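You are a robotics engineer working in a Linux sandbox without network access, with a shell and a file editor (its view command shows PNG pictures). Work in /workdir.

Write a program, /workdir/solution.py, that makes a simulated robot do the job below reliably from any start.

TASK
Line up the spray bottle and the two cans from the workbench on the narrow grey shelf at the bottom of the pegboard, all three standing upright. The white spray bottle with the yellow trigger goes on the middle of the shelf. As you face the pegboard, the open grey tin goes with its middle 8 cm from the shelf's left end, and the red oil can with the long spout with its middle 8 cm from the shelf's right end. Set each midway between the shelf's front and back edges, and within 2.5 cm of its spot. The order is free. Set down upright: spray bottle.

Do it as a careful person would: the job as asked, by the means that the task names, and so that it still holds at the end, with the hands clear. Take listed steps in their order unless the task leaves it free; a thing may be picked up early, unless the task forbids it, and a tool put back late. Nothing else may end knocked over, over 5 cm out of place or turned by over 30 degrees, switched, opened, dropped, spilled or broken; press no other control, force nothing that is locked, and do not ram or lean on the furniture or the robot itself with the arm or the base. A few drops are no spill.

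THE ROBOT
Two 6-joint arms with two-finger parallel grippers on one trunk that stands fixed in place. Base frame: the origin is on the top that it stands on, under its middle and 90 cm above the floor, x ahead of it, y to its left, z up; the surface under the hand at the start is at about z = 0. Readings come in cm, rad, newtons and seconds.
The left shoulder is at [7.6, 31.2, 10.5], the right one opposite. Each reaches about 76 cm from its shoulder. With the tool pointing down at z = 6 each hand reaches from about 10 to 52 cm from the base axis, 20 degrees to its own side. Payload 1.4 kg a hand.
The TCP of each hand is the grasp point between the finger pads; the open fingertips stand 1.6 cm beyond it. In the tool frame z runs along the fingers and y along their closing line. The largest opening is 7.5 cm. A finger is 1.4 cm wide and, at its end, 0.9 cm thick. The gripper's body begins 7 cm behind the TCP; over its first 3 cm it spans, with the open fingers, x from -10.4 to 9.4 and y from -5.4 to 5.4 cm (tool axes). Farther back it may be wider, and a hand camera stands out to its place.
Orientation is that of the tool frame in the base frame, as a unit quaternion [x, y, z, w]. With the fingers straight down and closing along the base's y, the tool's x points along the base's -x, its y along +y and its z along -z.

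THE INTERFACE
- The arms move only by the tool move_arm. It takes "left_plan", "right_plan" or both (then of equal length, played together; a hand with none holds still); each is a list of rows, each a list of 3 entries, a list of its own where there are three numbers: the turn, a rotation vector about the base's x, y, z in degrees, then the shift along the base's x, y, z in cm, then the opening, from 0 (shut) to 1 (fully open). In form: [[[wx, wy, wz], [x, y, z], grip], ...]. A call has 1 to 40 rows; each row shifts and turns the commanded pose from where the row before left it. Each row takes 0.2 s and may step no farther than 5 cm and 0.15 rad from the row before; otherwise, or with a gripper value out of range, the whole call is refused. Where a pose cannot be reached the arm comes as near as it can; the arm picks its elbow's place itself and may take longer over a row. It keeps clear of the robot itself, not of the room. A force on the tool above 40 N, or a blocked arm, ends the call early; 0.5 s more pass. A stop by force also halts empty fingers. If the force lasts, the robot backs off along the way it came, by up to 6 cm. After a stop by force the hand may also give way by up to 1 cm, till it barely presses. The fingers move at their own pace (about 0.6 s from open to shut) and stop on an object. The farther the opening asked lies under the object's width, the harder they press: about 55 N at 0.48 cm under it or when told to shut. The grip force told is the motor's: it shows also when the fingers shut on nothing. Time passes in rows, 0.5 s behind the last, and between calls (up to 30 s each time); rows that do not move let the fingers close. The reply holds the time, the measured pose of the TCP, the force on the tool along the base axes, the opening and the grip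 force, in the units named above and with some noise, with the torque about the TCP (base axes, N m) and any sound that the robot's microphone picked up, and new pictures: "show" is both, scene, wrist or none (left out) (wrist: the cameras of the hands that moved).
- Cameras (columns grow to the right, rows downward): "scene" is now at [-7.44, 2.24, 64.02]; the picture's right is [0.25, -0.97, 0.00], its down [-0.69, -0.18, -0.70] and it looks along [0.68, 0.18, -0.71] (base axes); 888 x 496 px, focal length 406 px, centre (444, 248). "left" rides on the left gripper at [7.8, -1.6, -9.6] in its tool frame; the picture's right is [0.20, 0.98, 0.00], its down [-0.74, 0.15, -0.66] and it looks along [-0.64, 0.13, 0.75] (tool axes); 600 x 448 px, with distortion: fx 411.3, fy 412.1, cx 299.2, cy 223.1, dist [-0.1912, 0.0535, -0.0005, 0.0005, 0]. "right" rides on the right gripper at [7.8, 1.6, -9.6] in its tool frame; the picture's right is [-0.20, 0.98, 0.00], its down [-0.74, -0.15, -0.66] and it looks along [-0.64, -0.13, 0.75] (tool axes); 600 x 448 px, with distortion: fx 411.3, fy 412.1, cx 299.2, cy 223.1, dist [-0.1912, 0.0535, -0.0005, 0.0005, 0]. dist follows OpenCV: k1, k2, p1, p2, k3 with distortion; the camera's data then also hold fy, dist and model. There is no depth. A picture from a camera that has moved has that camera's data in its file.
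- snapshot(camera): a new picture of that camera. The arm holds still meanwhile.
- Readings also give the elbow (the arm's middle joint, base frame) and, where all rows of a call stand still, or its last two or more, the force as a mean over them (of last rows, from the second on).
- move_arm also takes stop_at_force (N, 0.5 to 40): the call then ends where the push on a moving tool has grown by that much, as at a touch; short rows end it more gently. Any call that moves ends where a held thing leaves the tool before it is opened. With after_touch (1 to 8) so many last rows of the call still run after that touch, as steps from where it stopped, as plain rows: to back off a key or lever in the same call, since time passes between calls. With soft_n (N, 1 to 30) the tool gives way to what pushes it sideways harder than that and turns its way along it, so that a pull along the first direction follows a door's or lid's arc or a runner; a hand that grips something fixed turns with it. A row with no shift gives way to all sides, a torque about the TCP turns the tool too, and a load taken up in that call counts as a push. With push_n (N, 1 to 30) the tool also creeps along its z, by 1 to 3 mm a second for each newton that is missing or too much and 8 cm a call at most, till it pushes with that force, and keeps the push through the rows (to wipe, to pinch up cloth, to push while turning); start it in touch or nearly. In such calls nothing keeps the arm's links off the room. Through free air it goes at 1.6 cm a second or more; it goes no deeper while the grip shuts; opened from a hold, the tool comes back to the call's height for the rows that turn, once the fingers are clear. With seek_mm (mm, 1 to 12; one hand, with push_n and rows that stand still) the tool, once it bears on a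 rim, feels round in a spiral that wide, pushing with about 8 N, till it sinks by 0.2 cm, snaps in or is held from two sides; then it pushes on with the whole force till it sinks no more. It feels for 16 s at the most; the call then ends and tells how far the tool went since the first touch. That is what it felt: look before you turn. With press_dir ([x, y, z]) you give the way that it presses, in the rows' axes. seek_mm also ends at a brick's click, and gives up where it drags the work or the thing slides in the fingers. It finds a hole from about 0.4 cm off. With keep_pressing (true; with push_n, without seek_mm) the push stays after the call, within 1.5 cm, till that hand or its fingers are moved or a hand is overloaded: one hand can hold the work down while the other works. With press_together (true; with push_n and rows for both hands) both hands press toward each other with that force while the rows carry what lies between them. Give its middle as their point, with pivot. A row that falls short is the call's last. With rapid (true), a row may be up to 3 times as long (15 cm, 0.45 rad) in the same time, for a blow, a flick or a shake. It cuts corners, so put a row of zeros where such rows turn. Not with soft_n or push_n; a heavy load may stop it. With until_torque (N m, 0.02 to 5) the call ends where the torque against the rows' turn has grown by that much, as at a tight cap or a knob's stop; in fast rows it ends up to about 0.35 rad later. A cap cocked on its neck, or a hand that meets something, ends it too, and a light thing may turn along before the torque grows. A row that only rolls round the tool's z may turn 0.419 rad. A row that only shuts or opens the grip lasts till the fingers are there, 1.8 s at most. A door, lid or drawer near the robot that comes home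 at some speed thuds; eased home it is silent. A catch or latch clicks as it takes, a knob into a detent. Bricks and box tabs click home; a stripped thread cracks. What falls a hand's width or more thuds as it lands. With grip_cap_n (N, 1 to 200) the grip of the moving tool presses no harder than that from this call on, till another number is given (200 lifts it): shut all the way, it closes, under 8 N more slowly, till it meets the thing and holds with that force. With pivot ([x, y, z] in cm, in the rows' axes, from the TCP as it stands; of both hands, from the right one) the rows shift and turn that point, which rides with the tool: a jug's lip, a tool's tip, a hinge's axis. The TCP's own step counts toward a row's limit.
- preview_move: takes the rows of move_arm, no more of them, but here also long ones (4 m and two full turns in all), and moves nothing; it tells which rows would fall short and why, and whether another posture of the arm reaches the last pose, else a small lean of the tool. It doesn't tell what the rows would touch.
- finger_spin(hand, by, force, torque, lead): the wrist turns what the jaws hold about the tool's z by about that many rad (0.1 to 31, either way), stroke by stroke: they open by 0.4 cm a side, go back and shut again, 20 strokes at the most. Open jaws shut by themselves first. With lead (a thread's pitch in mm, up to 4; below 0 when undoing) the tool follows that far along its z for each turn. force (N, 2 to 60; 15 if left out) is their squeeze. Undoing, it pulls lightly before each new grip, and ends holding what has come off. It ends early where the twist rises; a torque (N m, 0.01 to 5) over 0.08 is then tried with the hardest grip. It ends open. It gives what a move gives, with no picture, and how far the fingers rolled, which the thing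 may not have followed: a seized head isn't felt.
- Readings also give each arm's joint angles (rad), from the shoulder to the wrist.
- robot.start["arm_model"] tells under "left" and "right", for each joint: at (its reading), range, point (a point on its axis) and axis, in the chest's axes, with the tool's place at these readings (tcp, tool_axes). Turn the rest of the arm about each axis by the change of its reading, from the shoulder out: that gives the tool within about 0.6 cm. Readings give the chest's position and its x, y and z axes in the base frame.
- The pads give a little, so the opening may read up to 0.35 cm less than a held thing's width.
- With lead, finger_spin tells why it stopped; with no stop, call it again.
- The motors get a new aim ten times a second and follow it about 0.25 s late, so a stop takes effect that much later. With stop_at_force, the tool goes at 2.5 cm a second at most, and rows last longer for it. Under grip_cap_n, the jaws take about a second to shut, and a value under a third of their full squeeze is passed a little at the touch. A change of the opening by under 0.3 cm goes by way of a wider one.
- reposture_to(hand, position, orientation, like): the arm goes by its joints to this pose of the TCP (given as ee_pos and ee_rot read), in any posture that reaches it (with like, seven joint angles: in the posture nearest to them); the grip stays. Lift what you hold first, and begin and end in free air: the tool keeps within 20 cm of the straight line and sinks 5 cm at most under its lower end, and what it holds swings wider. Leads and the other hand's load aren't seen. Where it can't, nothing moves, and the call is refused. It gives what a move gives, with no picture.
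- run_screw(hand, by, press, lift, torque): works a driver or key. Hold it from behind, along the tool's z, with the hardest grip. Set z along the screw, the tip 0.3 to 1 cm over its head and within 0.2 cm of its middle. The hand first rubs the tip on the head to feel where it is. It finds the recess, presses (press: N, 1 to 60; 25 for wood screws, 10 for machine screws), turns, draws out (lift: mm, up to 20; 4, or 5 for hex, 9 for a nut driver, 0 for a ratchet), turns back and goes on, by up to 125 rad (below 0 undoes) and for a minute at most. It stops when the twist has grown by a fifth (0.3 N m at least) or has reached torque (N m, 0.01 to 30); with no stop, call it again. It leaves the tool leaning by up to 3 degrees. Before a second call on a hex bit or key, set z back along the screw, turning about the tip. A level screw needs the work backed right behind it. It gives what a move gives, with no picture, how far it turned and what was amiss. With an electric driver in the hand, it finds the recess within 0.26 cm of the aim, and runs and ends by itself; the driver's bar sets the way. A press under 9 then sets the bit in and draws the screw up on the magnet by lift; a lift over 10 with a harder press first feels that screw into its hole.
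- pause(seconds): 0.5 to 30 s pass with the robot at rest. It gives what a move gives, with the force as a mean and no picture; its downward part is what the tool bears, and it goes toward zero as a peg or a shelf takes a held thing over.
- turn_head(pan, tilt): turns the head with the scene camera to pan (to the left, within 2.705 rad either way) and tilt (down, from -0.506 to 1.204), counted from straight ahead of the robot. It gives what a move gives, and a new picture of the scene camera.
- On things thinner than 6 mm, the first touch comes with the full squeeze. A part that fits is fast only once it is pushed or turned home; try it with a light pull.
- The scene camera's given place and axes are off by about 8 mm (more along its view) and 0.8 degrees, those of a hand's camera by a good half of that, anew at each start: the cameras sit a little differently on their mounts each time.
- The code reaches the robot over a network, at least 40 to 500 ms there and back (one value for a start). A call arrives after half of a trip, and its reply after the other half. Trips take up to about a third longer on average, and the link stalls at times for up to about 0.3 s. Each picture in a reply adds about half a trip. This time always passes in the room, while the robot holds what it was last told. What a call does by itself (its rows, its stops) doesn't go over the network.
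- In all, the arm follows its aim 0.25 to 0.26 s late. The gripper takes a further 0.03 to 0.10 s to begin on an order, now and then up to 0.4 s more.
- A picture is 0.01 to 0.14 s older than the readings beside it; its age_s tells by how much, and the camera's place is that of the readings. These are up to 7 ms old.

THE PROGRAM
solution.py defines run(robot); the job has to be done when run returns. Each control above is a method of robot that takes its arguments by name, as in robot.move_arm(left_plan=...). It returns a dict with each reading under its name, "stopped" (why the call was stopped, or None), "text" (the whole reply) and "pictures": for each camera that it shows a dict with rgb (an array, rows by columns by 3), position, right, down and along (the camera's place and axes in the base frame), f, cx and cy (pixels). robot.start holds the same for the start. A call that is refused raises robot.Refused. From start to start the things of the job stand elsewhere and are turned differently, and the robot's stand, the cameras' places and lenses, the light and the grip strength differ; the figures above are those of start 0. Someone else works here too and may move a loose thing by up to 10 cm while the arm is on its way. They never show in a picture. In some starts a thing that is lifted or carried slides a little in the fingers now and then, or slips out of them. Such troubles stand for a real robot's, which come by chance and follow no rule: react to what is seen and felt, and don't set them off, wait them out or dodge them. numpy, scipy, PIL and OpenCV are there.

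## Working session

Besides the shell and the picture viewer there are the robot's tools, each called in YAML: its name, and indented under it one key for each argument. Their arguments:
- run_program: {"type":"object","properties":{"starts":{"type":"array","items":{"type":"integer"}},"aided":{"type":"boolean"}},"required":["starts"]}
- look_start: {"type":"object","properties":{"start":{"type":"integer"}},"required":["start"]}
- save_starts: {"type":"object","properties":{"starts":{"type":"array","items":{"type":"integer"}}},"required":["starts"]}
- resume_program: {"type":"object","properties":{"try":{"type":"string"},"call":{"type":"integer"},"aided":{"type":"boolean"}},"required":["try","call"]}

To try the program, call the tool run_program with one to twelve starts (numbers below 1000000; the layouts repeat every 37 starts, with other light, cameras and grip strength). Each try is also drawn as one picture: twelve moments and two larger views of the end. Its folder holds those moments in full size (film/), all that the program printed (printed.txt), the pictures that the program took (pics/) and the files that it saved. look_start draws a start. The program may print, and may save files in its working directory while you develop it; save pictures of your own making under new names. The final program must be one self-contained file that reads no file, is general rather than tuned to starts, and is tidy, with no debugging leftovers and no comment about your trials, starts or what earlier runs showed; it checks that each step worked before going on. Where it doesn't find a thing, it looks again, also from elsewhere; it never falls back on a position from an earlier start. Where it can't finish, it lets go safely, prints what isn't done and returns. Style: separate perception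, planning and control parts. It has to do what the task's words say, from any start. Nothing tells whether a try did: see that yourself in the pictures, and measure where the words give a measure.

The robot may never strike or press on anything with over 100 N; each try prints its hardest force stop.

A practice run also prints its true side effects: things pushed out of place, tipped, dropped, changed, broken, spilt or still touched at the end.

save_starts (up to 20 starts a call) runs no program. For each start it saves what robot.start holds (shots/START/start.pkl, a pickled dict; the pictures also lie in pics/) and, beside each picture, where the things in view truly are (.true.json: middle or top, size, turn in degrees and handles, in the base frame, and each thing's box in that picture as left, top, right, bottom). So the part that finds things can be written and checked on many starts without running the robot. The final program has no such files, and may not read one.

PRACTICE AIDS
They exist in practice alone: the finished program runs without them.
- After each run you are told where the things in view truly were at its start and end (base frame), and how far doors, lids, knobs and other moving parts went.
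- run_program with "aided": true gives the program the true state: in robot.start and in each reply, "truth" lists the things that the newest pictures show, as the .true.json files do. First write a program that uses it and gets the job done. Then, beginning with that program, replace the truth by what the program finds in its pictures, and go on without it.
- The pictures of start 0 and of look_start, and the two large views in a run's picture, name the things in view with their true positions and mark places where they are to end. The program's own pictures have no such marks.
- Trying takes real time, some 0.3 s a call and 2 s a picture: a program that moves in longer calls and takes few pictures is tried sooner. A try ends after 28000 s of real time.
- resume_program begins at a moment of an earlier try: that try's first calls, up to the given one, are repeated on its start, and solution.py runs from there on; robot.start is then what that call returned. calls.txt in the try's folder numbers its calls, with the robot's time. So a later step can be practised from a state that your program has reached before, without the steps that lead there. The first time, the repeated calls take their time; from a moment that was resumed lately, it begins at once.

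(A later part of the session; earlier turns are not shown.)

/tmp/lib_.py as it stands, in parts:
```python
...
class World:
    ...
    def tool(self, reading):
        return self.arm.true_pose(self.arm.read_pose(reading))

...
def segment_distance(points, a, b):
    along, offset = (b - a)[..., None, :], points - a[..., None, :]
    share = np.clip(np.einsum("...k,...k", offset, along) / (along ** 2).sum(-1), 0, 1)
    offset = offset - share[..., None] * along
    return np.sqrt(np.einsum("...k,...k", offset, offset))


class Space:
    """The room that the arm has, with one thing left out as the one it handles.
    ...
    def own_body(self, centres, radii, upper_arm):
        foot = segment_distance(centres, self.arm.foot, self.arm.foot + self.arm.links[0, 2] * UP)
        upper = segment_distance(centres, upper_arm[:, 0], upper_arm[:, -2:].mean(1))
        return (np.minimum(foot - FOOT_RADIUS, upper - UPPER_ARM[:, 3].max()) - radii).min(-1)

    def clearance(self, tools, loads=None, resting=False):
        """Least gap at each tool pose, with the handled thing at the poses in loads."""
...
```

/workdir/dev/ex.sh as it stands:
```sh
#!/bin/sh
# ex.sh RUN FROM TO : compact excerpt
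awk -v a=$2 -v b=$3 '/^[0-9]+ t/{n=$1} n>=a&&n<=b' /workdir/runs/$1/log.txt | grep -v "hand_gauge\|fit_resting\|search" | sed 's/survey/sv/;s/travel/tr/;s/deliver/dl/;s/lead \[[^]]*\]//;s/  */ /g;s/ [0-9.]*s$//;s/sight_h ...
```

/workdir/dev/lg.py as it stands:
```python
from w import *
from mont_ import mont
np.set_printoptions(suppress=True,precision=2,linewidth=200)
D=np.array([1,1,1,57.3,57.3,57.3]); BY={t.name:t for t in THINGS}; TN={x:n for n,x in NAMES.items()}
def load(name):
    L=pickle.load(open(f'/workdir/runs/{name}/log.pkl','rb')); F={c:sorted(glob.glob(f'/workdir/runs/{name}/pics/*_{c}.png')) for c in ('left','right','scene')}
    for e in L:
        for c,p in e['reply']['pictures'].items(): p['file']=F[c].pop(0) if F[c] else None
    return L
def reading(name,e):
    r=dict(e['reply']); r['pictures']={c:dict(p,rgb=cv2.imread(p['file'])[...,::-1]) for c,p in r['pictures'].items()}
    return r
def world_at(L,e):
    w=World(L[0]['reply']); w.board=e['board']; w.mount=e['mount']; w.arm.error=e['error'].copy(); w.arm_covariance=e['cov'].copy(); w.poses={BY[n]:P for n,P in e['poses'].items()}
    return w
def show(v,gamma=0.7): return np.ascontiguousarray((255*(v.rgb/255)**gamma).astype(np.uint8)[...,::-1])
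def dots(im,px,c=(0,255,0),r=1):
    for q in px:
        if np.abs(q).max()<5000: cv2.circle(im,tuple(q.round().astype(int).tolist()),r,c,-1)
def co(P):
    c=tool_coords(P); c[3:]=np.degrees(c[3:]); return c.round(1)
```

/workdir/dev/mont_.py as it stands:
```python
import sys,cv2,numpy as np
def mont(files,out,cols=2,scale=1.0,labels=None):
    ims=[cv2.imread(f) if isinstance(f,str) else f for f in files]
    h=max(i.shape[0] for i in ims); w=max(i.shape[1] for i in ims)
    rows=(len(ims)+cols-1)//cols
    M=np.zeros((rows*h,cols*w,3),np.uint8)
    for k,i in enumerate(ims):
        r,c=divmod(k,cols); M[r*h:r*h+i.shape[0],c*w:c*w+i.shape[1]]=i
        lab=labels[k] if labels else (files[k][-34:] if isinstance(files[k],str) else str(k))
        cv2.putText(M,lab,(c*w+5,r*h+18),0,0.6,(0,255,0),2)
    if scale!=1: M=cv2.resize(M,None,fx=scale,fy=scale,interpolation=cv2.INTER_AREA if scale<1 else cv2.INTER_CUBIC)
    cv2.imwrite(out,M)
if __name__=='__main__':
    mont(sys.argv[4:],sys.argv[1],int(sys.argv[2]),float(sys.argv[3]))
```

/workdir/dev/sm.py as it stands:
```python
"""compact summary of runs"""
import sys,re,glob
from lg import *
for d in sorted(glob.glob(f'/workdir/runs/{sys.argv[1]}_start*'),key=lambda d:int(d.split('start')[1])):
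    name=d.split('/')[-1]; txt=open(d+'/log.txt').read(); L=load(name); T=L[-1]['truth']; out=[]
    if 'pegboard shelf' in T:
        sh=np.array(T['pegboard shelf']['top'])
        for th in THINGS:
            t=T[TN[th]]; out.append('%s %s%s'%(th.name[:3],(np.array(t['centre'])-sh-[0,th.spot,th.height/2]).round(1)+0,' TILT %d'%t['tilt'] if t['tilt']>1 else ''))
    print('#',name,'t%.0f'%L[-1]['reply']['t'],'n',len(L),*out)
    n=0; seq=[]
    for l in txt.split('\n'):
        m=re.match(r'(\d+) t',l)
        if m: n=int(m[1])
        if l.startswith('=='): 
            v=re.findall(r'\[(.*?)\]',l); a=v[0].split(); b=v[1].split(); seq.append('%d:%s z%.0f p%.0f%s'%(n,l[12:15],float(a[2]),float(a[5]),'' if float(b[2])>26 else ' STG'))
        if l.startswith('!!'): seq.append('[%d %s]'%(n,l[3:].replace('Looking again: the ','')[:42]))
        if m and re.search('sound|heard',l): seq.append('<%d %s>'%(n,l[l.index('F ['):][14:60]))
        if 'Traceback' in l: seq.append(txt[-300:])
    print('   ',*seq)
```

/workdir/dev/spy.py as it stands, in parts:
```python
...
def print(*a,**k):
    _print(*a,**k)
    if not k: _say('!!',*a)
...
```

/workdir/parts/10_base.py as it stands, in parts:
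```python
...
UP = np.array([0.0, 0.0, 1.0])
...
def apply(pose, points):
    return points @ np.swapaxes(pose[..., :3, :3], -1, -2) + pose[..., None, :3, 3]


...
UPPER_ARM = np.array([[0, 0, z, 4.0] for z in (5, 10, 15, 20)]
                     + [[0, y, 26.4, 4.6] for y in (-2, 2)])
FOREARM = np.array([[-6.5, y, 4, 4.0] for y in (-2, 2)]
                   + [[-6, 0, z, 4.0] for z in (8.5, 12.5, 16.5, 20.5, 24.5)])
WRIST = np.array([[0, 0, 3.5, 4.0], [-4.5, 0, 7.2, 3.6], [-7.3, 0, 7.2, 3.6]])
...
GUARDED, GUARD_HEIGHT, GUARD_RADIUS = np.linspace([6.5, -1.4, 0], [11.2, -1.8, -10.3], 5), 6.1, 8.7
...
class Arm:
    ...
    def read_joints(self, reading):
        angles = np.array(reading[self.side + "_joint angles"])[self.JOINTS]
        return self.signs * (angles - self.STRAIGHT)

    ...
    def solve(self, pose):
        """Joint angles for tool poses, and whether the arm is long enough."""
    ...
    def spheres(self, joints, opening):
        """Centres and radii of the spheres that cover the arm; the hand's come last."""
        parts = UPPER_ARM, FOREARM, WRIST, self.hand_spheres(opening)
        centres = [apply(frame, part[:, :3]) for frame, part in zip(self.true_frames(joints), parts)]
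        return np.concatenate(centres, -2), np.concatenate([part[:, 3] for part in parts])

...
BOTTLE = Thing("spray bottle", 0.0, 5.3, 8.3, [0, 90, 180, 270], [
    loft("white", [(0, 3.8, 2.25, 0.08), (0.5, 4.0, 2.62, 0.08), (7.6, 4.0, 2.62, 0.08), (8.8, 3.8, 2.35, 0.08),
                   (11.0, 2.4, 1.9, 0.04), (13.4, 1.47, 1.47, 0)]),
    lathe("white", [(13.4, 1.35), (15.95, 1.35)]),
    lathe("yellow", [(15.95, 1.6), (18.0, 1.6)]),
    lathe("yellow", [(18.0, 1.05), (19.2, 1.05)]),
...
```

run_program:
  starts: [1,8,10,12,19,27]
  aided: true

```text
start 1: the program ran to its end; ended at 508 s after 207 calls; force stops 0; side effects: none; picture: runs/020_start1/film.png
truly, at the start (base frame, cm): degreaser spray bottle middle [31.9, 17.1, 11.2], turned 0.0 degrees; pegboard shelf top [47.7, 32.0, 25.8], turned -90.0 degrees; nut tin middle [44.0, 29.2, 3.0], turned 88.0 degrees; oil can middle [49.3, 7.3, 9.4], turned 174.0 degrees; bench scale middle [42.3, -35.0, 0.9], turned -90.0 degrees; clogged sanding disc middle [25.0, -19.5, 0.1], turned -60.0 degrees; bench scale tare button middle [33.7, -40.5, 1.9], slid to -0.0 (shut 0.0, open 0.2); degreaser spray bottle trigger middle [28.8, 17.1, 18.0], turned to -0.0 degrees (shut 0.0, open 20.0); ink pad lid middle [31.6, -53.9, 0.2], turned to 180.0 degrees (shut 0.0, open 180.0); ink pad middle [31.6, -61.0, 0.7], turned 0.0 degrees; blue backing pad middle [42.3, -32.0, 55.0], turned 30.0 degrees
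truly, at the end (base frame, cm): degreaser spray bottle middle [47.3, 31.9, 37.0], turned 0.0 degrees; pegboard shelf top [47.7, 32.0, 25.8], turned -90.0 degrees; nut tin middle [44.0, 29.2, 3.0], turned 88.0 degrees; oil can middle [49.3, 7.3, 9.4], turned 174.0 degrees; bench scale middle [42.3, -35.0, 0.9], turned -90.0 degrees; clogged sanding disc middle [25.0, -19.5, 0.1], turned -60.0 degrees; bench scale tare button middle [33.7, -40.5, 1.9], slid to -0.0 (shut 0.0, open 0.2); degreaser spray bottle trigger middle [44.2, 31.9, 43.8], turned to -0.0 degrees (shut 0.0, open 20.0); masking tape middle [50.2, 63.8, 61.8], turned 79.0 degrees
truly, parts that move: bench scale tare button slides from 0 (shut) to 2 (open) mm: -0 at the start, -0 to -0 on the way, -0 at the end; degreaser spray bottle trigger turns from 0 (shut) to 20 (open) degrees: -0 at the start, -0 to -0 on the way, -0 at the end; ink pad lid turns from 0 (shut) to 180 (open) degrees: 180 at the start, 180 to 180 on the way, 180 at the end

start 8: the program ran to its end; ended at 545 s after 242 calls; force stops 0; side effects: none; picture: runs/020_start8/film.png
truly, at the start (base frame, cm): degreaser spray bottle middle [36.2, 15.5, 11.2], turned 0.0 degrees; pegboard shelf top [47.7, 22.0, 25.8], turned -90.0 degrees; nut tin middle [35.5, 28.6, 3.0], turned 3.0 degrees; oil can middle [25.6, -6.8, 9.4], turned 171.0 degrees; clogged sanding disc middle [25.0, -29.5, 0.1], turned -60.0 degrees; bench scale middle [42.3, -45.0, 0.9], turned -90.0 degrees; bench scale tare button middle [33.7, -50.5, 1.9], slid to -0.0 (shut 0.0, open 0.2); degreaser spray bottle trigger middle [33.1, 15.5, 18.0], turned to -0.0 degrees (shut 0.0, open 20.0); ink pad lid middle [31.6, -63.9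, 0.2], turned to 180.0 degrees (shut 0.0, open 180.0); blue backing pad middle [42.3, -42.0, 55.0], turned 30.0 degrees
truly, at the end (base frame, cm): degreaser spray bottle middle [47.1, 21.9, 37.0], turned -16.0 degrees; pegboard shelf top [47.7, 22.0, 25.8], turned -90.0 degrees; nut tin middle [35.5, 28.6, 3.0], turned 3.0 degrees; oil can middle [25.6, -6.8, 9.4], turned 171.0 degrees; clogged sanding disc middle [25.0, -29.5, 0.1], turned -60.0 degrees; bench scale middle [42.3, -45.0, 0.9], turned -90.0 degrees; bench scale tare button middle [33.7, -50.5, 1.9], slid to -0.0 (shut 0.0, open 0.2); degreaser spray bottle trigger middle [44.1, 22.8, 43.8], turned to -0.0 degrees (shut 0.0, open 20.0); ink pad lid middle [31.6, -63.9, 0.2], turned to 180.0 degrees (shut 0.0, open 180.0); masking tape middle [50.2, 53.8, 61.8], turned 79.0 degrees
truly, parts that move: bench scale tare button slides from 0 (shut) to 2 (open) mm: -0 at the start, -0 to -0 on the way, -0 at the end; degreaser spray bottle trigger turns from 0 (shut) to 20 (open) degrees: -0 at the start, -0 to -0 on the way, -0 at the end; ink pad lid turns from 0 (shut) to 180 (open) degrees: 180 at the start, 180 to 180 on the way, 180 at the end; socket switch turns from -7 (shut) to 7 (open) degrees: -7 at the start, -7 to -7 on the way, -7 at the end; second socket switch turns from -7 (shut) to 7 (open) degrees: 7 at the start, 7 to 7 on the way, 7 at the end
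Looking again: a move ended early (the arm fell short).
Looking again: the spray bottle is not where it was thought to be.
Looking again: a move ended early (stopped in row 13 (left hand): the held thing left the tool; the commanded pose is now the measured one).
Looking again: the spray bottle is not in the fingers.

start 10: the program ran to its end; ended at 330 s after 156 calls; force stops 0; side effects: none; picture: runs/020_start10/film.png
truly, at the start (base frame, cm): degreaser spray bottle middle [36.8, 14.0, 11.2], turned 0.0 degrees; pegboard shelf top [47.7, 27.0, 25.8], turned -90.0 degrees; nut tin middle [36.4, 30.8, 3.0], turned 92.0 degrees; oil can middle [27.6, -5.3, 9.4], turned -177.0 degrees; clogged sanding disc middle [25.0, -24.5, 0.1], turned -60.0 degrees; bench scale middle [42.3, -40.0, 0.9], turned -90.0 degrees; bench scale tare button middle [33.7, -45.5, 1.9], slid to -0.0 (shut 0.0, open 0.2); degreaser spray bottle trigger middle [33.7, 14.0, 18.0], turned to -0.0 degrees (shut 0.0, open 20.0); ink pad lid middle [31.6, -58.9, 0.2], turned to 180.0 degrees (shut 0.0, open 180.0)
truly, at the end (base frame, cm): degreaser spray bottle middle [47.2, 26.9, 37.0], turned 0.0 degrees; pegboard shelf top [47.7, 27.0, 25.8], turned -90.0 degrees; nut tin middle [36.4, 30.8, 3.0], turned 92.0 degrees; oil can middle [27.6, -5.3, 9.4], turned -177.0 degrees; clogged sanding disc middle [25.0, -24.5, 0.1], turned -60.0 degrees; bench scale middle [42.3, -40.0, 0.9], turned -90.0 degrees; bench scale tare button middle [33.7, -45.5, 1.9], slid to -0.0 (shut 0.0, open 0.2); degreaser spray bottle trigger middle [44.2, 26.9, 43.8], turned to -0.0 degrees (shut 0.0, open 20.0); masking tape middle [50.2, 58.8, 61.8], turned 79.0 degrees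; ink pad lid middle [31.6, -58.9, 0.2], turned to 180.0 degrees (shut 0.0, open 180.0); blue backing pad middle [42.3, -37.0, 55.0], turned 30.0 degrees
truly, parts that move: bench scale tare button slides from 0 (shut) to 2 (open) mm: -0 at the start, -0 to -0 on the way, -0 at the end; degreaser spray bottle trigger turns from 0 (shut) to 20 (open) degrees: -0 at the start, -0 to -0 on the way, -0 at the end; ink pad lid turns from 0 (shut) to 180 (open) degrees: 180 at the start, 180 to 180 on the way, 180 at the end; socket switch turns from -7 (shut) to 7 (open) degrees: -7 at the start, -7 to -7 on the way, -7 at the end; second socket switch turns from -7 (shut) to 7 (open) degrees: 7 at the start, 7 to 7 on the way, 7 at the end

start 12: the program ran to its end; ended at 316 s after 143 calls; force stops 0; side effects: spray tipped; picture: runs/020_start12/film.png
truly, at the start (base frame, cm): degreaser spray bottle middle [44.8, 29.9, 11.2], turned 0.0 degrees; pegboard shelf top [52.7, 37.0, 25.8], turned -90.0 degrees; nut tin middle [44.1, 41.2, 3.0], turned 86.0 degrees; oil can middle [38.1, 14.9, 9.4], turned -107.0 degrees; bench scale tare button middle [38.7, -35.5, 1.9], slid to -0.0 (shut 0.0, open 0.2); bench scale middle [47.3, -30.0, 0.9], turned -90.0 degrees; clogged sanding disc middle [30.0, -14.5, 0.1], turned -60.0 degrees; ink pad lid middle [36.6, -48.9, 0.2], turned to 180.0 degrees (shut 0.0, open 180.0); ink pad middle [36.6, -56.0, 0.7], turned 0.0 degrees; degreaser spray bottle trigger middle [41.7, 29.9, 18.0], turned to -0.0 degrees (shut 0.0, open 20.0); measuring jug middle [47.8, -69.0, 7.3], turned -120.0 degrees
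truly, at the end (base frame, cm): degreaser spray bottle middle [40.4, 37.1, 5.5], turned -117.0 degrees; pegboard shelf top [52.7, 37.0, 25.8], turned -90.0 degrees; nut tin middle [46.4, 43.3, 3.0], turned 84.0 degrees; oil can middle [38.1, 14.9, 9.4], turned -107.0 degrees; bench scale tare button middle [38.7, -35.5, 1.9], slid to -0.0 (shut 0.0, open 0.2); bench scale middle [47.3, -30.0, 0.9], turned -90.0 degrees; socket switch middle [58.4, -35.5, 18.7], turned to -7.0 degrees (shut -7.0, open 7.0); clogged sanding disc middle [30.0, -14.5, 0.1], turned -60.0 degrees; ink pad lid middle [36.6, -48.9, 0.2], turned to 180.0 degrees (shut 0.0, open 180.0); ink pad middle [36.6, -56.0, 0.7], turned 0.0 degrees; measuring jug middle [47.8, -69.0, 7.3], turned -120.0 degrees; blue backing pad middle [47.3, -27.0, 55.0], turned 30.0 degrees
truly, parts that move: bench scale tare button slides from 0 (shut) to 2 (open) mm: -0 at the start, -0 to -0 on the way, -0 at the end; ink pad lid turns from 0 (shut) to 180 (open) degrees: 180 at the start, 180 to 180 on the way, 180 at the end; degreaser spray bottle trigger turns from 0 (shut) to 20 (open) degrees: -0 at the start, -0 to -0 on the way, -0 at the end; socket switch turns from -7 (shut) to 7 (open) degrees: -7 at the start, -7 to -7 on the way, -7 at the end; second socket switch turns from -7 (shut) to 7 (open) degrees: 7 at the start, 7 to 7 on the way, 7 at the end
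Looking again: a move ended early (the arm fell short).
Looking again: the spray bottle is not where it was thought to be.
Looking again: a move ended early (stopped in row 10 (left hand): the held thing left the tool; the commanded pose is now the measured one).
Looking again: the spray bottle is not in the fingers.
Looking again: the grey tin is not where it was thought to be.
Looking again: what is left is out of sight or out of reach.
Looking again: what is left is out of sight or out of reach.
Not done: the grey tin does not stand on its spot.
Not done: the spray bottle does not stand on its spot.
Not done: the oil can does not stand on its spot.

start 19: the program ran to its end; ended at 419 s after 165 calls; force stops 0; side effects: none; picture: runs/020_start19/film.png
truly, at the start (base frame, cm): degreaser spray bottle middle [31.6, 20.1, 11.2], turned 0.0 degrees; pegboard shelf top [52.7, 22.0, 25.8], turned -90.0 degrees; nut tin middle [47.0, 26.9, 3.0], turned 98.0 degrees; oil can middle [46.4, 2.5, 9.4], turned 167.0 degrees; degreaser spray bottle trigger middle [28.5, 20.1, 18.0], turned to -0.0 degrees (shut 0.0, open 20.0); clogged sanding disc middle [30.0, -29.5, 0.1], turned -60.0 degrees; bench scale middle [47.3, -45.0, 0.9], turned -90.0 degrees
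truly, at the end (base frame, cm): degreaser spray bottle middle [52.3, 21.9, 37.0], turned 0.0 degrees; pegboard shelf top [52.7, 22.0, 25.8], turned -90.0 degrees; nut tin middle [47.0, 26.9, 3.0], turned 98.0 degrees; oil can middle [46.4, 2.5, 9.4], turned 167.0 degrees; clogged sanding disc middle [30.0, -29.5, 0.1], turned -60.0 degrees; bench scale middle [47.3, -45.0, 0.9], turned -90.0 degrees; degreaser spray bottle trigger middle [49.2, 21.9, 43.8], turned to -0.0 degrees (shut 0.0, open 20.0); masking tape middle [55.2, 53.8, 61.8], turned 79.0 degrees
truly, parts that move: degreaser spray bottle trigger turns from 0 (shut) to 20 (open) degrees: -0 at the start, -0 to -0 on the way, -0 at the end; bench scale tare button slides from 0 (shut) to 2 (open) mm: -0 at the start, -0 to -0 on the way, -0 at the end; ink pad lid turns from 0 (shut) to 180 (open) degrees: 180 at the start, 180 to 180 on the way, 180 at the end; socket switch turns from -7 (shut) to 7 (open) degrees: -7 at the start, -7 to -7 on the way, -7 at the end; second socket switch turns from -7 (shut) to 7 (open) degrees: 7 at the start, 7 to 7 on the way, 7 at the end

start 27: the program ran to its end; ended at 339 s after 153 calls; force stops 0; side effects: none; picture: runs/020_start27/film.png
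truly, at the start (base frame, cm): degreaser spray bottle middle [36.2, 17.7, 11.2], turned 0.0 degrees; pegboard shelf top [47.7, 32.0, 25.8], turned -90.0 degrees; nut tin middle [36.8, 35.8, 3.0], turned -2.0 degrees; oil can middle [45.8, 0.7, 9.4], turned -107.0 degrees; bench scale middle [42.3, -35.0, 0.9], turned -90.0 degrees; clogged sanding disc middle [25.0, -19.5, 0.1], turned -60.0 degrees; degreaser spray bottle trigger middle [33.1, 17.7, 18.0], turned to -0.0 degrees (shut 0.0, open 20.0); bench scale tare button middle [33.7, -40.5, 1.9], slid to -0.0 (shut 0.0, open 0.2); ink pad lid middle [31.6, -53.9, 0.2], turned to 180.0 degrees (shut 0.0, open 180.0); rubber stamp middle [21.8, -58.0, 3.9], turned -90.0 degrees; ink pad middle [31.6, -61.0, 0.7], turned 0.0 degrees; blue backing pad middle [42.3, -32.0, 55.0], turned 30.0 degrees
truly, at the end (base frame, cm): degreaser spray bottle middle [46.9, 32.1, 37.0], turned -1.0 degrees; pegboard shelf top [47.7, 32.0, 25.8], turned -90.0 degrees; nut tin middle [36.8, 35.8, 3.0], turned -2.0 degrees; oil can middle [45.8, 0.7, 9.4], turned -107.0 degrees; bench scale middle [42.3, -35.0, 0.9], turned -90.0 degrees; clogged sanding disc middle [25.0, -19.5, 0.1], turned -60.0 degrees; bench scale tare button middle [33.7, -40.5, 1.9], slid to -0.0 (shut 0.0, open 0.2); degreaser spray bottle trigger middle [43.8, 32.1, 43.8], turned to -0.0 degrees (shut 0.0, open 20.0); ink pad lid middle [31.6, -53.9, 0.2], turned to 180.0 degrees (shut 0.0, open 180.0); masking tape middle [50.2, 63.8, 61.8], turned 79.0 degrees; ink pad middle [31.6, -61.0, 0.7], turned 0.0 degrees; blue backing pad middle [42.3, -32.0, 55.0], turned 30.0 degrees
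truly, parts that move: degreaser spray bottle trigger turns from 0 (shut) to 20 (open) degrees: -0 at the start, -0 to -0 on the way, -0 at the end; bench scale tare button slides from 0 (shut) to 2 (open) mm: -0 at the start, -0 to -0 on the way, -0 at the end; ink pad lid turns from 0 (shut) to 180 (open) degrees: 180 at the start, 180 to 180 on the way, 180 at the end; socket switch turns from -7 (shut) to 7 (open) degrees: -7 at the start, -7 to -7 on the way, -7 at the end
```

```bash
cd /workdir/dev && python sm.py 020 | sed 's/\[[0-9]* Not done[^]]*\]//g'; for r in 8 12; do n=$(grep "held thing left" ../runs/020_start$r/log.txt | grep -o "^[0-9]*" | head -1); ./ex.sh 020_start$r $((n-6)) $((n+1)); grep "search " ../runs/020_start$r/log.txt | tail -n +4 | sed 's/  */ /g' | head -8; done
```

```text
# 020_start1 t508 n 208 gre [ -3.7 -18.8 -25.8] spr [-0.4 -0.1  0.1] oil [  1.6  -8.7 -25.8]
    7:spr z21 p20 STG 48:spr z3 p76 STG 109:spr z3 p95 STG 158:spr z21 p10
# 020_start8 t545 n 243 gre [-12.2  -9.4 -25.8] spr [-0.6 -0.1  0.1] oil [-22.1 -12.8 -25.8]
    7:spr z21 p45 STG [37 Looking again: a move ended early (the arm] [39 spray bottle is not where it was thought t] 47:spr z3 p75 STG 111:spr z3 p95 STG 166:spr z21 p-0 [185 Looking again: a move ended early (stopped] [186 spray bottle is not in the fingers.] 195:spr z21 p-0
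# 020_start10 t330 n 157 gre [-11.3 -12.2 -25.8] spr [-0.5 -0.1  0.1] oil [-20.1 -16.3 -25.8]
    7:spr z21 p30 STG 50:spr z3 p95 STG 107:spr z21 p10
# 020_start12 t316 n 144 gre [ -6.3  -9.7 -25.8] spr [-12.3   0.1 -31.4] TILT 77 oil [-14.6  -6.1 -25.8]
    9:spr z21 p30 STG [40 Looking again: a move ended early (the arm] [44 spray bottle is not where it was thought t] 54:spr z6 p107 STG [121 Looking again: a move ended early (stopped] [122 spray bottle is not in the fingers.] [125 grey tin is not where it was thought to be] [135 Looking again: what is left is out of sigh] [141 Looking again: what is left is out of sigh]   
# 020_start19 t419 n 166 gre [ -5.7 -11.1 -25.8] spr [-0.4 -0.1  0.1] oil [ -6.3  -3.5 -25.8]
    15:spr z21 p30 STG 64:spr z3 p94 STG 115:spr z21 p-0
# 020_start27 t339 n 154 gre [-10.9 -12.2 -25.8] spr [-0.8  0.1  0.1] oil [ -1.9 -15.3 -25.8]
    7:spr z21 p10 STG 52:spr z3 p94 STG 101:spr z21 p-0
179  sight spr q0.81 s0.33 err [ 0.05 -0.01 0. ] tilt 0.1/0 yaw -0 true [30.8, 1.9, 11.2]
180 t410 advance/pick rows 6 [30.9 2.2 21.3 0.2 0.3 -0.3] w 7.51 F [-0. -0. 1.] 
182  sight spr q0.70 s0.36 err [0.02 0.01 0. ] tilt 0.1/0 yaw -0 true [30.8, 1.9, 11.2]
183 t414 advance/pick rows 2 [30.9 2. 21.2 0.2 -0.5 -0.2] w 2.41 F [ 0. -2. 2.] 
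184  H spr q0.72 s0.26 err [ 0.05 0.05 -0. ] tilt 0.1/0 yaw -0 true [30.8, 1.9, 11.2] ng1 grip [ 0.1 -0. 0.1 -0.6 -0.2 0.2]
185 t420 advance/pick rows 13 [31. 1.7 24.4 0. -2.9 -1.6] w 0.02 F [0. 1. 1.] stopped in row 13 (left hand): the held thing left the tool; the command
!! Looking again: a move ended early (stopped in row 13 (left hand): the held thing left the tool; the commanded pose is now the measured one).
186 !! Looking again: the spray bottle is not in the fingers.
 search spr q0.89 s0.96 err [ 0.11 -0.08 0.06] tilt 94.9/95 yaw -1 true [14.3, 7.9, 2.2] 20.0s
117  H spr q0.51 s0.18 err [ 0.25 -0.87 0.15] tilt 52.3/49 yaw 2 true [27.8, 30.6, 9.4] ng1 grip [ 1.6 -0.1 0.8 -4.2 1.2 -1.8]
118 t230 advance/dl/tr rows 11 [30.5 32.4 15.8 54.4 4.8 51.3] w 1.66 F [ 1. -0. -3.] 
120  H spr q0.55 s0.17 err [-0.05 -0.92 -0.12] tilt 32.9/30 yaw 0 true [31.8, 32.3, 11.3] ng1 grip [ 1.6 -0.1 0.8 -4.2 1.2 -1.8]
121 t237 advance/dl/tr rows 10 [34.4 31.2 17. 32.8 2.1 35.6] w 0.0 F [-2. 2. -2.] stopped in row 10 (left hand): the held thing left the tool; the com
!! Looking again: a move ended early (stopped in row 10 (left hand): the held thing left the tool; the commanded pose is now the measured one).
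122 !! Looking again: the spray bottle is not in the fingers.
 search spr q0.80 s0.75 err [-0.03 0.15 0.14] tilt 86.6/85 yaw -16 true [24.2, 31.3, 4.1] 23.1s
 search gre q0.66 s0.73 err [0.22 0.08 0.02] tilt 0.0/0 yaw -84 true [46.4, 43.3, 3.0] 0.4s
 search gre q0.56 s1.00 err [0.2 0.12 0.02] tilt 0.0/0 yaw -84 true [46.4, 43.3, 3.0] 6.7s
 search spr q0.68 s1.00 err [ 2.1 1.58 -1.37] tilt 83.7/77 yaw 19 true [40.4, 37.1, 5.5] 25.0s
 search gre q0.55 s0.38 err [0.19 0.07 0.02] tilt 0.0/0 yaw -84 true [46.4, 43.3, 3.0] 5.5s
```

View /workdir/runs/020_start12/film.png

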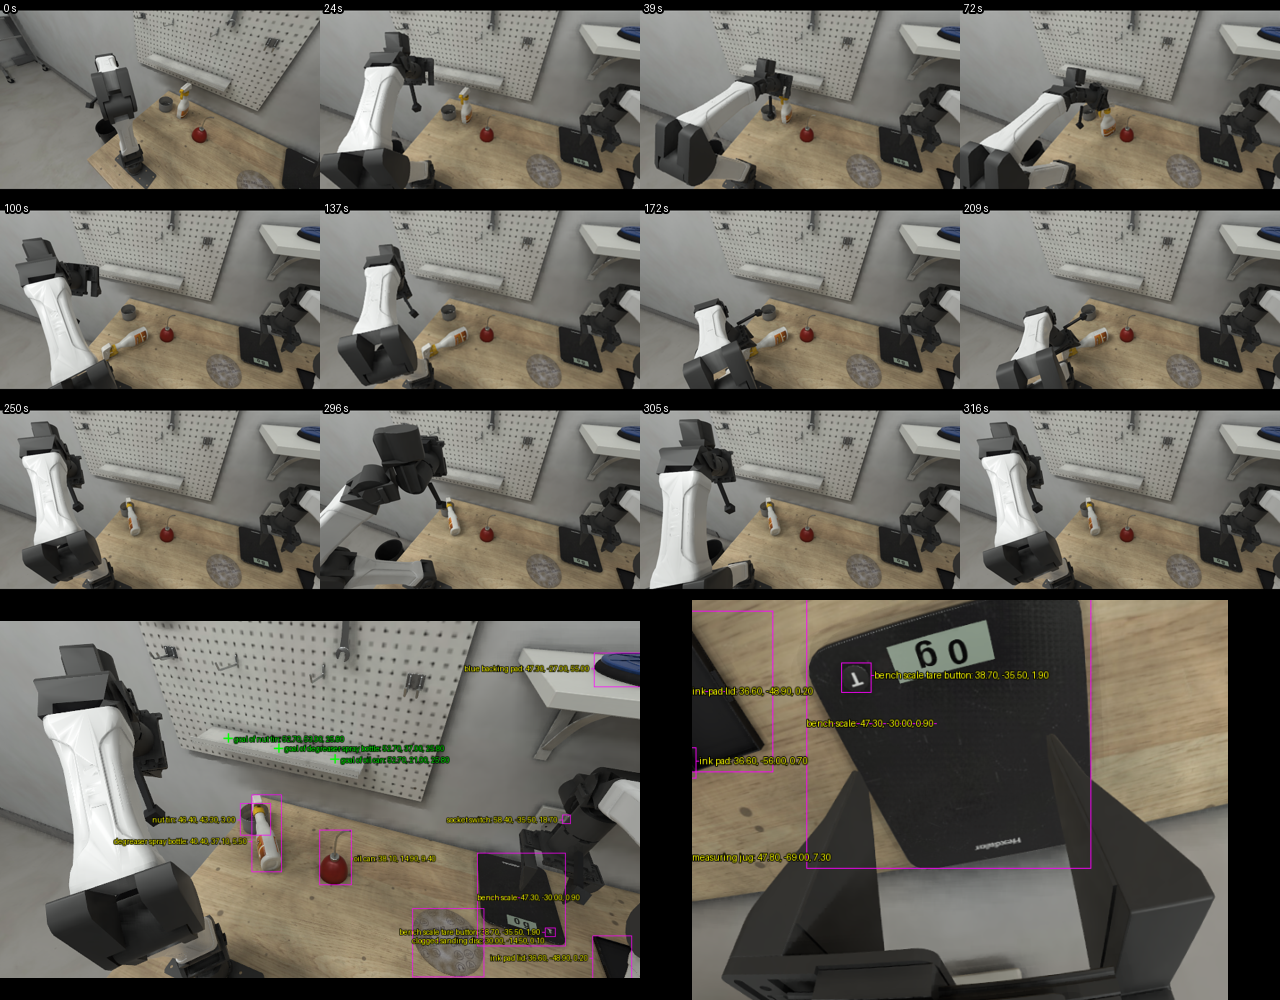

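```bash
cd /workdir/dev && grep == ../runs/020_start12/log.txt; ./ex.sh 020_start12 54 117 | cut -c1-135 | head -60; grep "^[0-9]* t" ../runs/020_start12/log.txt | sed -n '84,100p' | cut -c1-160
```

```text
== transfer spray bottle cost 48 [44.6 30.9 21.  -0.4  0.  30. ] -> [ 35.5  26.3  21.  -30.    0.   30. ]
== transfer spray bottle cost 147 [ 21.3  34.    5.9 144.7  -0.9 106.6] -> [39.  29.9 14.1 -0.   0.  20. ]
54 == transfer spray bottle cost 147 [ 21.3 34. 5.9 144.7 -0.9 106.6] -> [39. 29.9 14.1 -0. 0. 20. ]
55 t130 advance/pick rows 2 [24.3 48.6 33.2 32.8 3.6 42.1] w 4.39 F [1. 2. 1.] 
56 t133 advance/pick/tr rows 10 [22.8 50.8 25.1 60. 5.8 50.2] w 4.39 F [-2. -1. -1.] 
60 61 t141 advance/pick/tr rows 10 [21.8 51.9 18.1 86.7 3.8 55.9] w 4.39 F [-1. -1. -3.] 
65 66 t150 advance/pick/tr rows 10 [ 20.1 49.6 14.3 112.7 1.6 74.6] w 4.39 F [0. 1. 2.] 
70 71 t158 advance/pick/tr rows 10 [ 22.5 41.8 13.6 128.5 -1. 93.9] w 4.39 F [1. 2. 2.] 
75 76 t167 advance/pick/tr rows 9 [ 19.8 34.7 11.7 140.8 -2.5 106.6] w 4.39 F [-0. 1. 2.] 
80  sight spr q0.70 s0.55 err [ 0.46 -0.18 0.46] tilt 88.0/85 yaw -29 true [24.2, 31.3, 4.1]
81 t175 advance/pick rows 8 [ 20. 34.3 12. 141.4 -2.7 108. ] w 4.39 F [2. 1. 1.] 
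85 t182 advance/pick rows 10 [ 20.7 33.6 9.2 140.8 -2.4 107.9] w 4.39 F [-1. 2. 2.] 
89  sight spr q0.65 s0.50 err [ 0.51 -0.41 0.55] tilt 87.1/85 yaw -19 true [24.2, 31.3, 4.1]
90 t189 advance/pick rows 10 [ 21. 33.5 8.2 140.6 -2.6 107.7] w 4.39 F [1. 0. 1.] 
94  sight spr q0.57 s0.44 err [ 0.51 -0.41 0.59] tilt 87.6/85 yaw -23 true [24.2, 31.3, 4.1]
95 t194 advance/pick rows 10 [ 21. 33.5 8.2 140.7 -2.6 107.8] w 4.39 F [0. 0. 1.] 
99  sight spr q0.56 s0.44 err [ 0.53 -0.42 0.61] tilt 87.8/85 yaw -25 true [24.2, 31.3, 4.1]
100 t200 advance/pick rows 10 [ 21. 33.5 8.2 140.7 -2.6 107.8] w 4.39 F [0. 1. 1.] 
104  sight spr q0.58 s0.44 err [ 0.52 -0.42 0.63] tilt 87.9/85 yaw -27 true [24.2, 31.3, 4.1]
105 t205 advance/pick rows 2 [ 21.2 33.6 8.3 141.5 -2.8 107.7] w 1.69 F [-0. 1. 0.] 
106  H spr q0.46 s0.17 err [ 0.66 -0.4 0.95] tilt 89.1/85 yaw -41 true [24.1, 31.2, 4.2] ng1 grip [ 1.6 -0.1 0.8 -4.2 1.2 -1.8]
107 t208 advance/pick rows 5 [ 21.1 33.7 8.4 141.3 -3. 107.3] w 1.67 F [-1. -1. -5.] 
108  H spr q0.50 s0.17 err [ 0.72 -0.41 1.01] tilt 88.7/84 yaw -37 true [24.0, 31.3, 4.3] ng1 grip [ 1.6 -0.1 0.8 -4.2 1.2 -1.8]
109 t213 advance/dl/tr rows 11 [ 26. 32.7 11.5 112.9 -4.4 91.2] w 1.68 F [ 0. 1. -0.] 
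113  H spr q0.45 s0.18 err [ 0.19 -0.9 0.44] tilt 72.2/69 yaw 1 true [27.5, 30.5, 6.9] ng1 grip [ 1.6 -0.1 0.8 -4.2 1.2 -1.8]
114 t222 advance/dl/tr rows 12 [27.5 31.7 14.2 79.9 1.4 71.7] w 1.67 F [ 2. -2. 8.] 
117  H spr q0.51 s0.18 err [ 0.25 -0.87 0.15] tilt 52.3/49 yaw 2 true [27.8, 30.6, 9.4] ng1 grip [ 1.6 -0.1 0.8 -4.2 1.2 -1.8]
84 t179 advance/pick rows 3  [ 20.1  34.1  11.9 141.1  -2.5 108. ] w 4.39 lead [ 0.2 -1.3  3.  -1.6  0.6 -3. ] F [-2. -0. -0.] 
85 t182 advance/pick rows 10  [ 20.7  33.6   9.2 140.8  -2.4 107.9] w 4.39 lead [ 0.2 -1.3  3.  -1.6  0.6 -3. ] F [-1.  2.  2.] 
86 t183 advance/pick rows 3  [ 20.8  33.8   9.2 141.2  -3.3 108. ] w 4.39 lead [ 0.3 -1.4  3.  -2.1  0.6 -3. ] F [1. 0. 0.] 
87 t185 advance/pick rows 3  [ 20.8  33.9   9.1 141.4  -3.1 107.9] w 4.39 lead [ 0.2 -1.   3.  -2.1  0.6 -3. ] F [ 0. -1.  1.] 
88 t186 advance/pick rows 3  [ 20.8  33.7   9.  140.9  -2.5 107.9] w 4.39 lead [-0.1 -0.9  3.  -2.1  0.5 -3. ] F [-1.  0. -2.] 
89 t187 advance/pick rows 1 wrist [ 20.8  33.7   9.  140.9  -2.5 107.9] w 4.39 lead [-0.1 -0.9  3.  -2.1  0.5 -3. ] F [-2. -0. -1.] 
90 t189 advance/pick rows 10  [ 21.   33.5   8.2 140.6  -2.6 107.7] w 4.39 lead [-0.1 -0.9  3.  -2.1  0.5 -3. ] F [1. 0. 1.] 
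91 t190 advance/pick rows 3  [ 21.   33.5   8.2 140.7  -2.6 107.8] w 4.39 lead [-3.  -0.5  3.  -3.  -0.4 -3. ] F [ 1. -1.  0.] 
92 t191 advance/pick rows 3  [ 21.   33.5   8.2 140.7  -2.6 107.8] w 4.39 lead [-3.  -0.   3.  -3.  -1.4 -3. ] F [0. 1. 1.] 
93 t192 advance/pick rows 3  [ 21.   33.5   8.2 140.7  -2.6 107.8] w 4.39 lead [-3.   0.4  3.  -3.  -2.4 -3. ] F [-0.  1.  2.] 
94 t193 advance/pick rows 1 wrist [ 21.   33.5   8.2 140.7  -2.6 107.8] w 4.39 lead [-3.   0.4  3.  -3.  -2.4 -3. ] F [0. 0. 1.] 
95 t194 advance/pick rows 10  [ 21.   33.5   8.2 140.7  -2.6 107.8] w 4.39 lead [-3.   0.4  3.  -3.  -2.4 -3. ] F [0. 0. 1.] 
96 t195 advance/pick rows 3  [ 21.   33.5   8.2 140.7  -2.6 107.8] w 4.39 lead [-3.   0.7  3.  -3.  -3.  -3. ] F [0. 1. 0.] 
97 t196 advance/pick rows 3  [ 21.   33.5   8.2 140.7  -2.6 107.8] w 4.39 lead [-3.  1.  3. -3. -3. -3.] F [ 1. -0.  1.] 
98 t197 advance/pick rows 3  [ 21.   33.5   8.2 140.7  -2.6 107.8] w 4.39 lead [-3.   1.2  3.  -3.  -3.  -3. ] F [ 0.  1. -0.] 
99 t198 advance/pick rows 1 wrist [ 21.   33.5   8.2 140.7  -2.6 107.8] w 4.39 lead [-3.   1.2  3.  -3.  -3.  -3. ] F [ 1. -0. -0.] 
100 t200 advance/pick rows 10  [ 21.   33.5   8.2 140.7  -2.6 107.8] w 4.39 lead [-3.   1.2  3.  -3.  -3.  -3. ] F [0. 1. 1.] 
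```

```bash
cd /workdir/dev && cat > p8.py <<'EOF'
from lg import *
L=load('020_start12')
for e in L:
    if e['n'] in (59,64,69,74,79,84,88,93,98):
        w=world_at(L,e); a=w.arm; r=e['reply']; q=a.read_joints(r); qc=a.solve(e['command'])[0]; T=w.tool(r)
        c,rad=a.spheres(q,4.4); sp=Space(w,4.4,BOTTLE); hand=len(UPPER_ARM)+len(FOREARM)+len(WRIST)
        print(e['n'],np.degrees(q).round(),np.degrees(qc-q).round(1),np.degrees(e['lead']).round(1),'clear %.1f'%sp.clearance(T[None])[0],'own %.1f'%sp.own_body(c[None,hand:],rad[hand:],c[None,:len(UPPER_ARM)])[0],'guard %.1f'%(segment_distance(apply(T[None],GUARDED),a.foot,a.foot+GUARD_HEIGHT*UP).min()-GUARD_RADIUS))
print(np.degrees(a.limits))
EOF
OMP_NUM_THREADS=1 python p8.py; sed -n '85,94p' ../runs/020_start12/calls.txt | cut -c1-250
```

```text
59 [ 37. -19.  97.  66. -21. -15.] [ 1.5 -0.5  2.1 -1.5  0.8 -7.4] [ 1.6 -0.8  2.7 -1.9  0.8 -3. ] clear 5.5 own 12.3 guard 14.7
64 [ 39. -12. 104.  68. -29. -42.] [ 1.4 -0.8  2.4 -1.5  0.5 -7.6] [ 1.3 -0.5  2.  -1.   0.5 -3. ] clear 5.5 own 14.0 guard 14.3
69 [ 48.  -6. 105.  78. -17. -65.] [ 0.9 -0.4  2.4 -1.5  0.7 -7.8] [ 1.1 -0.7  2.8 -1.8  1.  -3. ] clear 5.5 own 13.8 guard 14.9
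74 [ 45. -14. 114.  82.   1. -84.] [ 0.8 -1.   3.  -1.7  1.2 -7.8] [ 0.9 -1.   3.  -1.7  1.2 -3. ] clear 3.8 own 11.0 guard 15.5
79 [ 49. -34. 134.  81.  13. -92.] [ 0.6 -1.2  2.9 -1.2  0.9 -7.7] [ 0.7 -1.2  2.9 -1.2  0.9 -3. ] clear 2.7 own 2.6 guard 12.1
84 [ 48. -36. 135.  81.  15. -94.] [ 0.  -1.2  3.  -1.6  0.6 -8.3] [ 0.2 -1.3  3.  -1.6  0.6 -3. ] clear 2.4 own 2.4 guard 12.6
88 [ 44. -35. 141.  73.  14. -98.] [ 0.2 -1.5  3.1 -2.   0.5 -8.6] [-0.1 -0.9  3.  -2.1  0.5 -3. ] clear 1.9 own 1.9 guard 12.4
93 [  42.  -36.  143.   71.   14. -100.] [ 0.  -0.  -0.1  0.   0.1 -0.1] [-3.   0.4  3.  -3.  -2.4 -3. ] clear 1.7 own 1.7 guard 12.4
98 [  42.  -36.  143.   71.   14. -100.] [ 0.  -0.  -0.   0.   0.1 -0.1] [-3.   1.2  3.  -3.  -3.  -3. ] clear 1.7 own 1.7 guard 12.4
[[-173.  -88.    2.  -88.  -88. -118.]
 [ 148.  118.  175.   88.   88.  118.]]
85 181.9 s move_arm
86 183.2 s move_arm
87 184.6 s move_arm
88 185.9 s move_arm
89 186.8 s move_arm
90 189.0 s move_arm
91 189.9 s move_arm
92 190.9 s move_arm
93 191.8 s move_arm
94 192.7 s move_arm
```

```bash
cd /workdir; ls; ls parts dev; wc -l parts/*.py; cat mk.sh
```

```text
dev
log.txt
mk.sh
mont.py
parts
pics
runs
shots
solution.py
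start0
tab.py
v
dev:
bak
cam.py
chk.py
d1.py
e1.py
e2.py
e3.py
ed.py
ex.sh
f1.py
f2.py
g1.py
g2.py
h1.py
h2.py
h3.py
h4.py
kin.py
lat.py
lg.py
m0.py
m1.py
mont_.py
o1.py
p1.py
p2.py
p3.py
p4.py
p5.py
p6.py
p7.py
p8.py
q1.py
q2.py
q3.py
q4.py
q5.py
r1.py
r2.py
r3.py
rp.py
s1.py
s2.py
s3.py
s4.py
s5.py
s6.py
s7.py
s8.py
sag.py
sm.py
spy.py
t1.py
t2.py
t3.py
t4.py
t5.py
t6.py
t7.py
t8.py
t9.py
tin.py
tip.py
v1.py
vis.py
w.py
x1.py
x2.py
z1.py
z2.py
z3.py
z4.py
z5.py
z6.py
z7.py
z8.py
z9.py

parts:
10_base.py
20_see.py
22_fit.py
24_world.py
30_plan.py
40_hand.py
50_job.py
  432 parts/10_base.py
  175 parts/20_see.py
  242 parts/22_fit.py
  244 parts/24_world.py
  452 parts/30_plan.py
   92 parts/40_hand.py
  251 parts/50_job.py
 1888 total
#!/bin/sh
cd /workdir; cat parts/*.py "$@" > solution.py; OMP_NUM_THREADS=1 python -c "import solution"; rm -rf __pycache__
```

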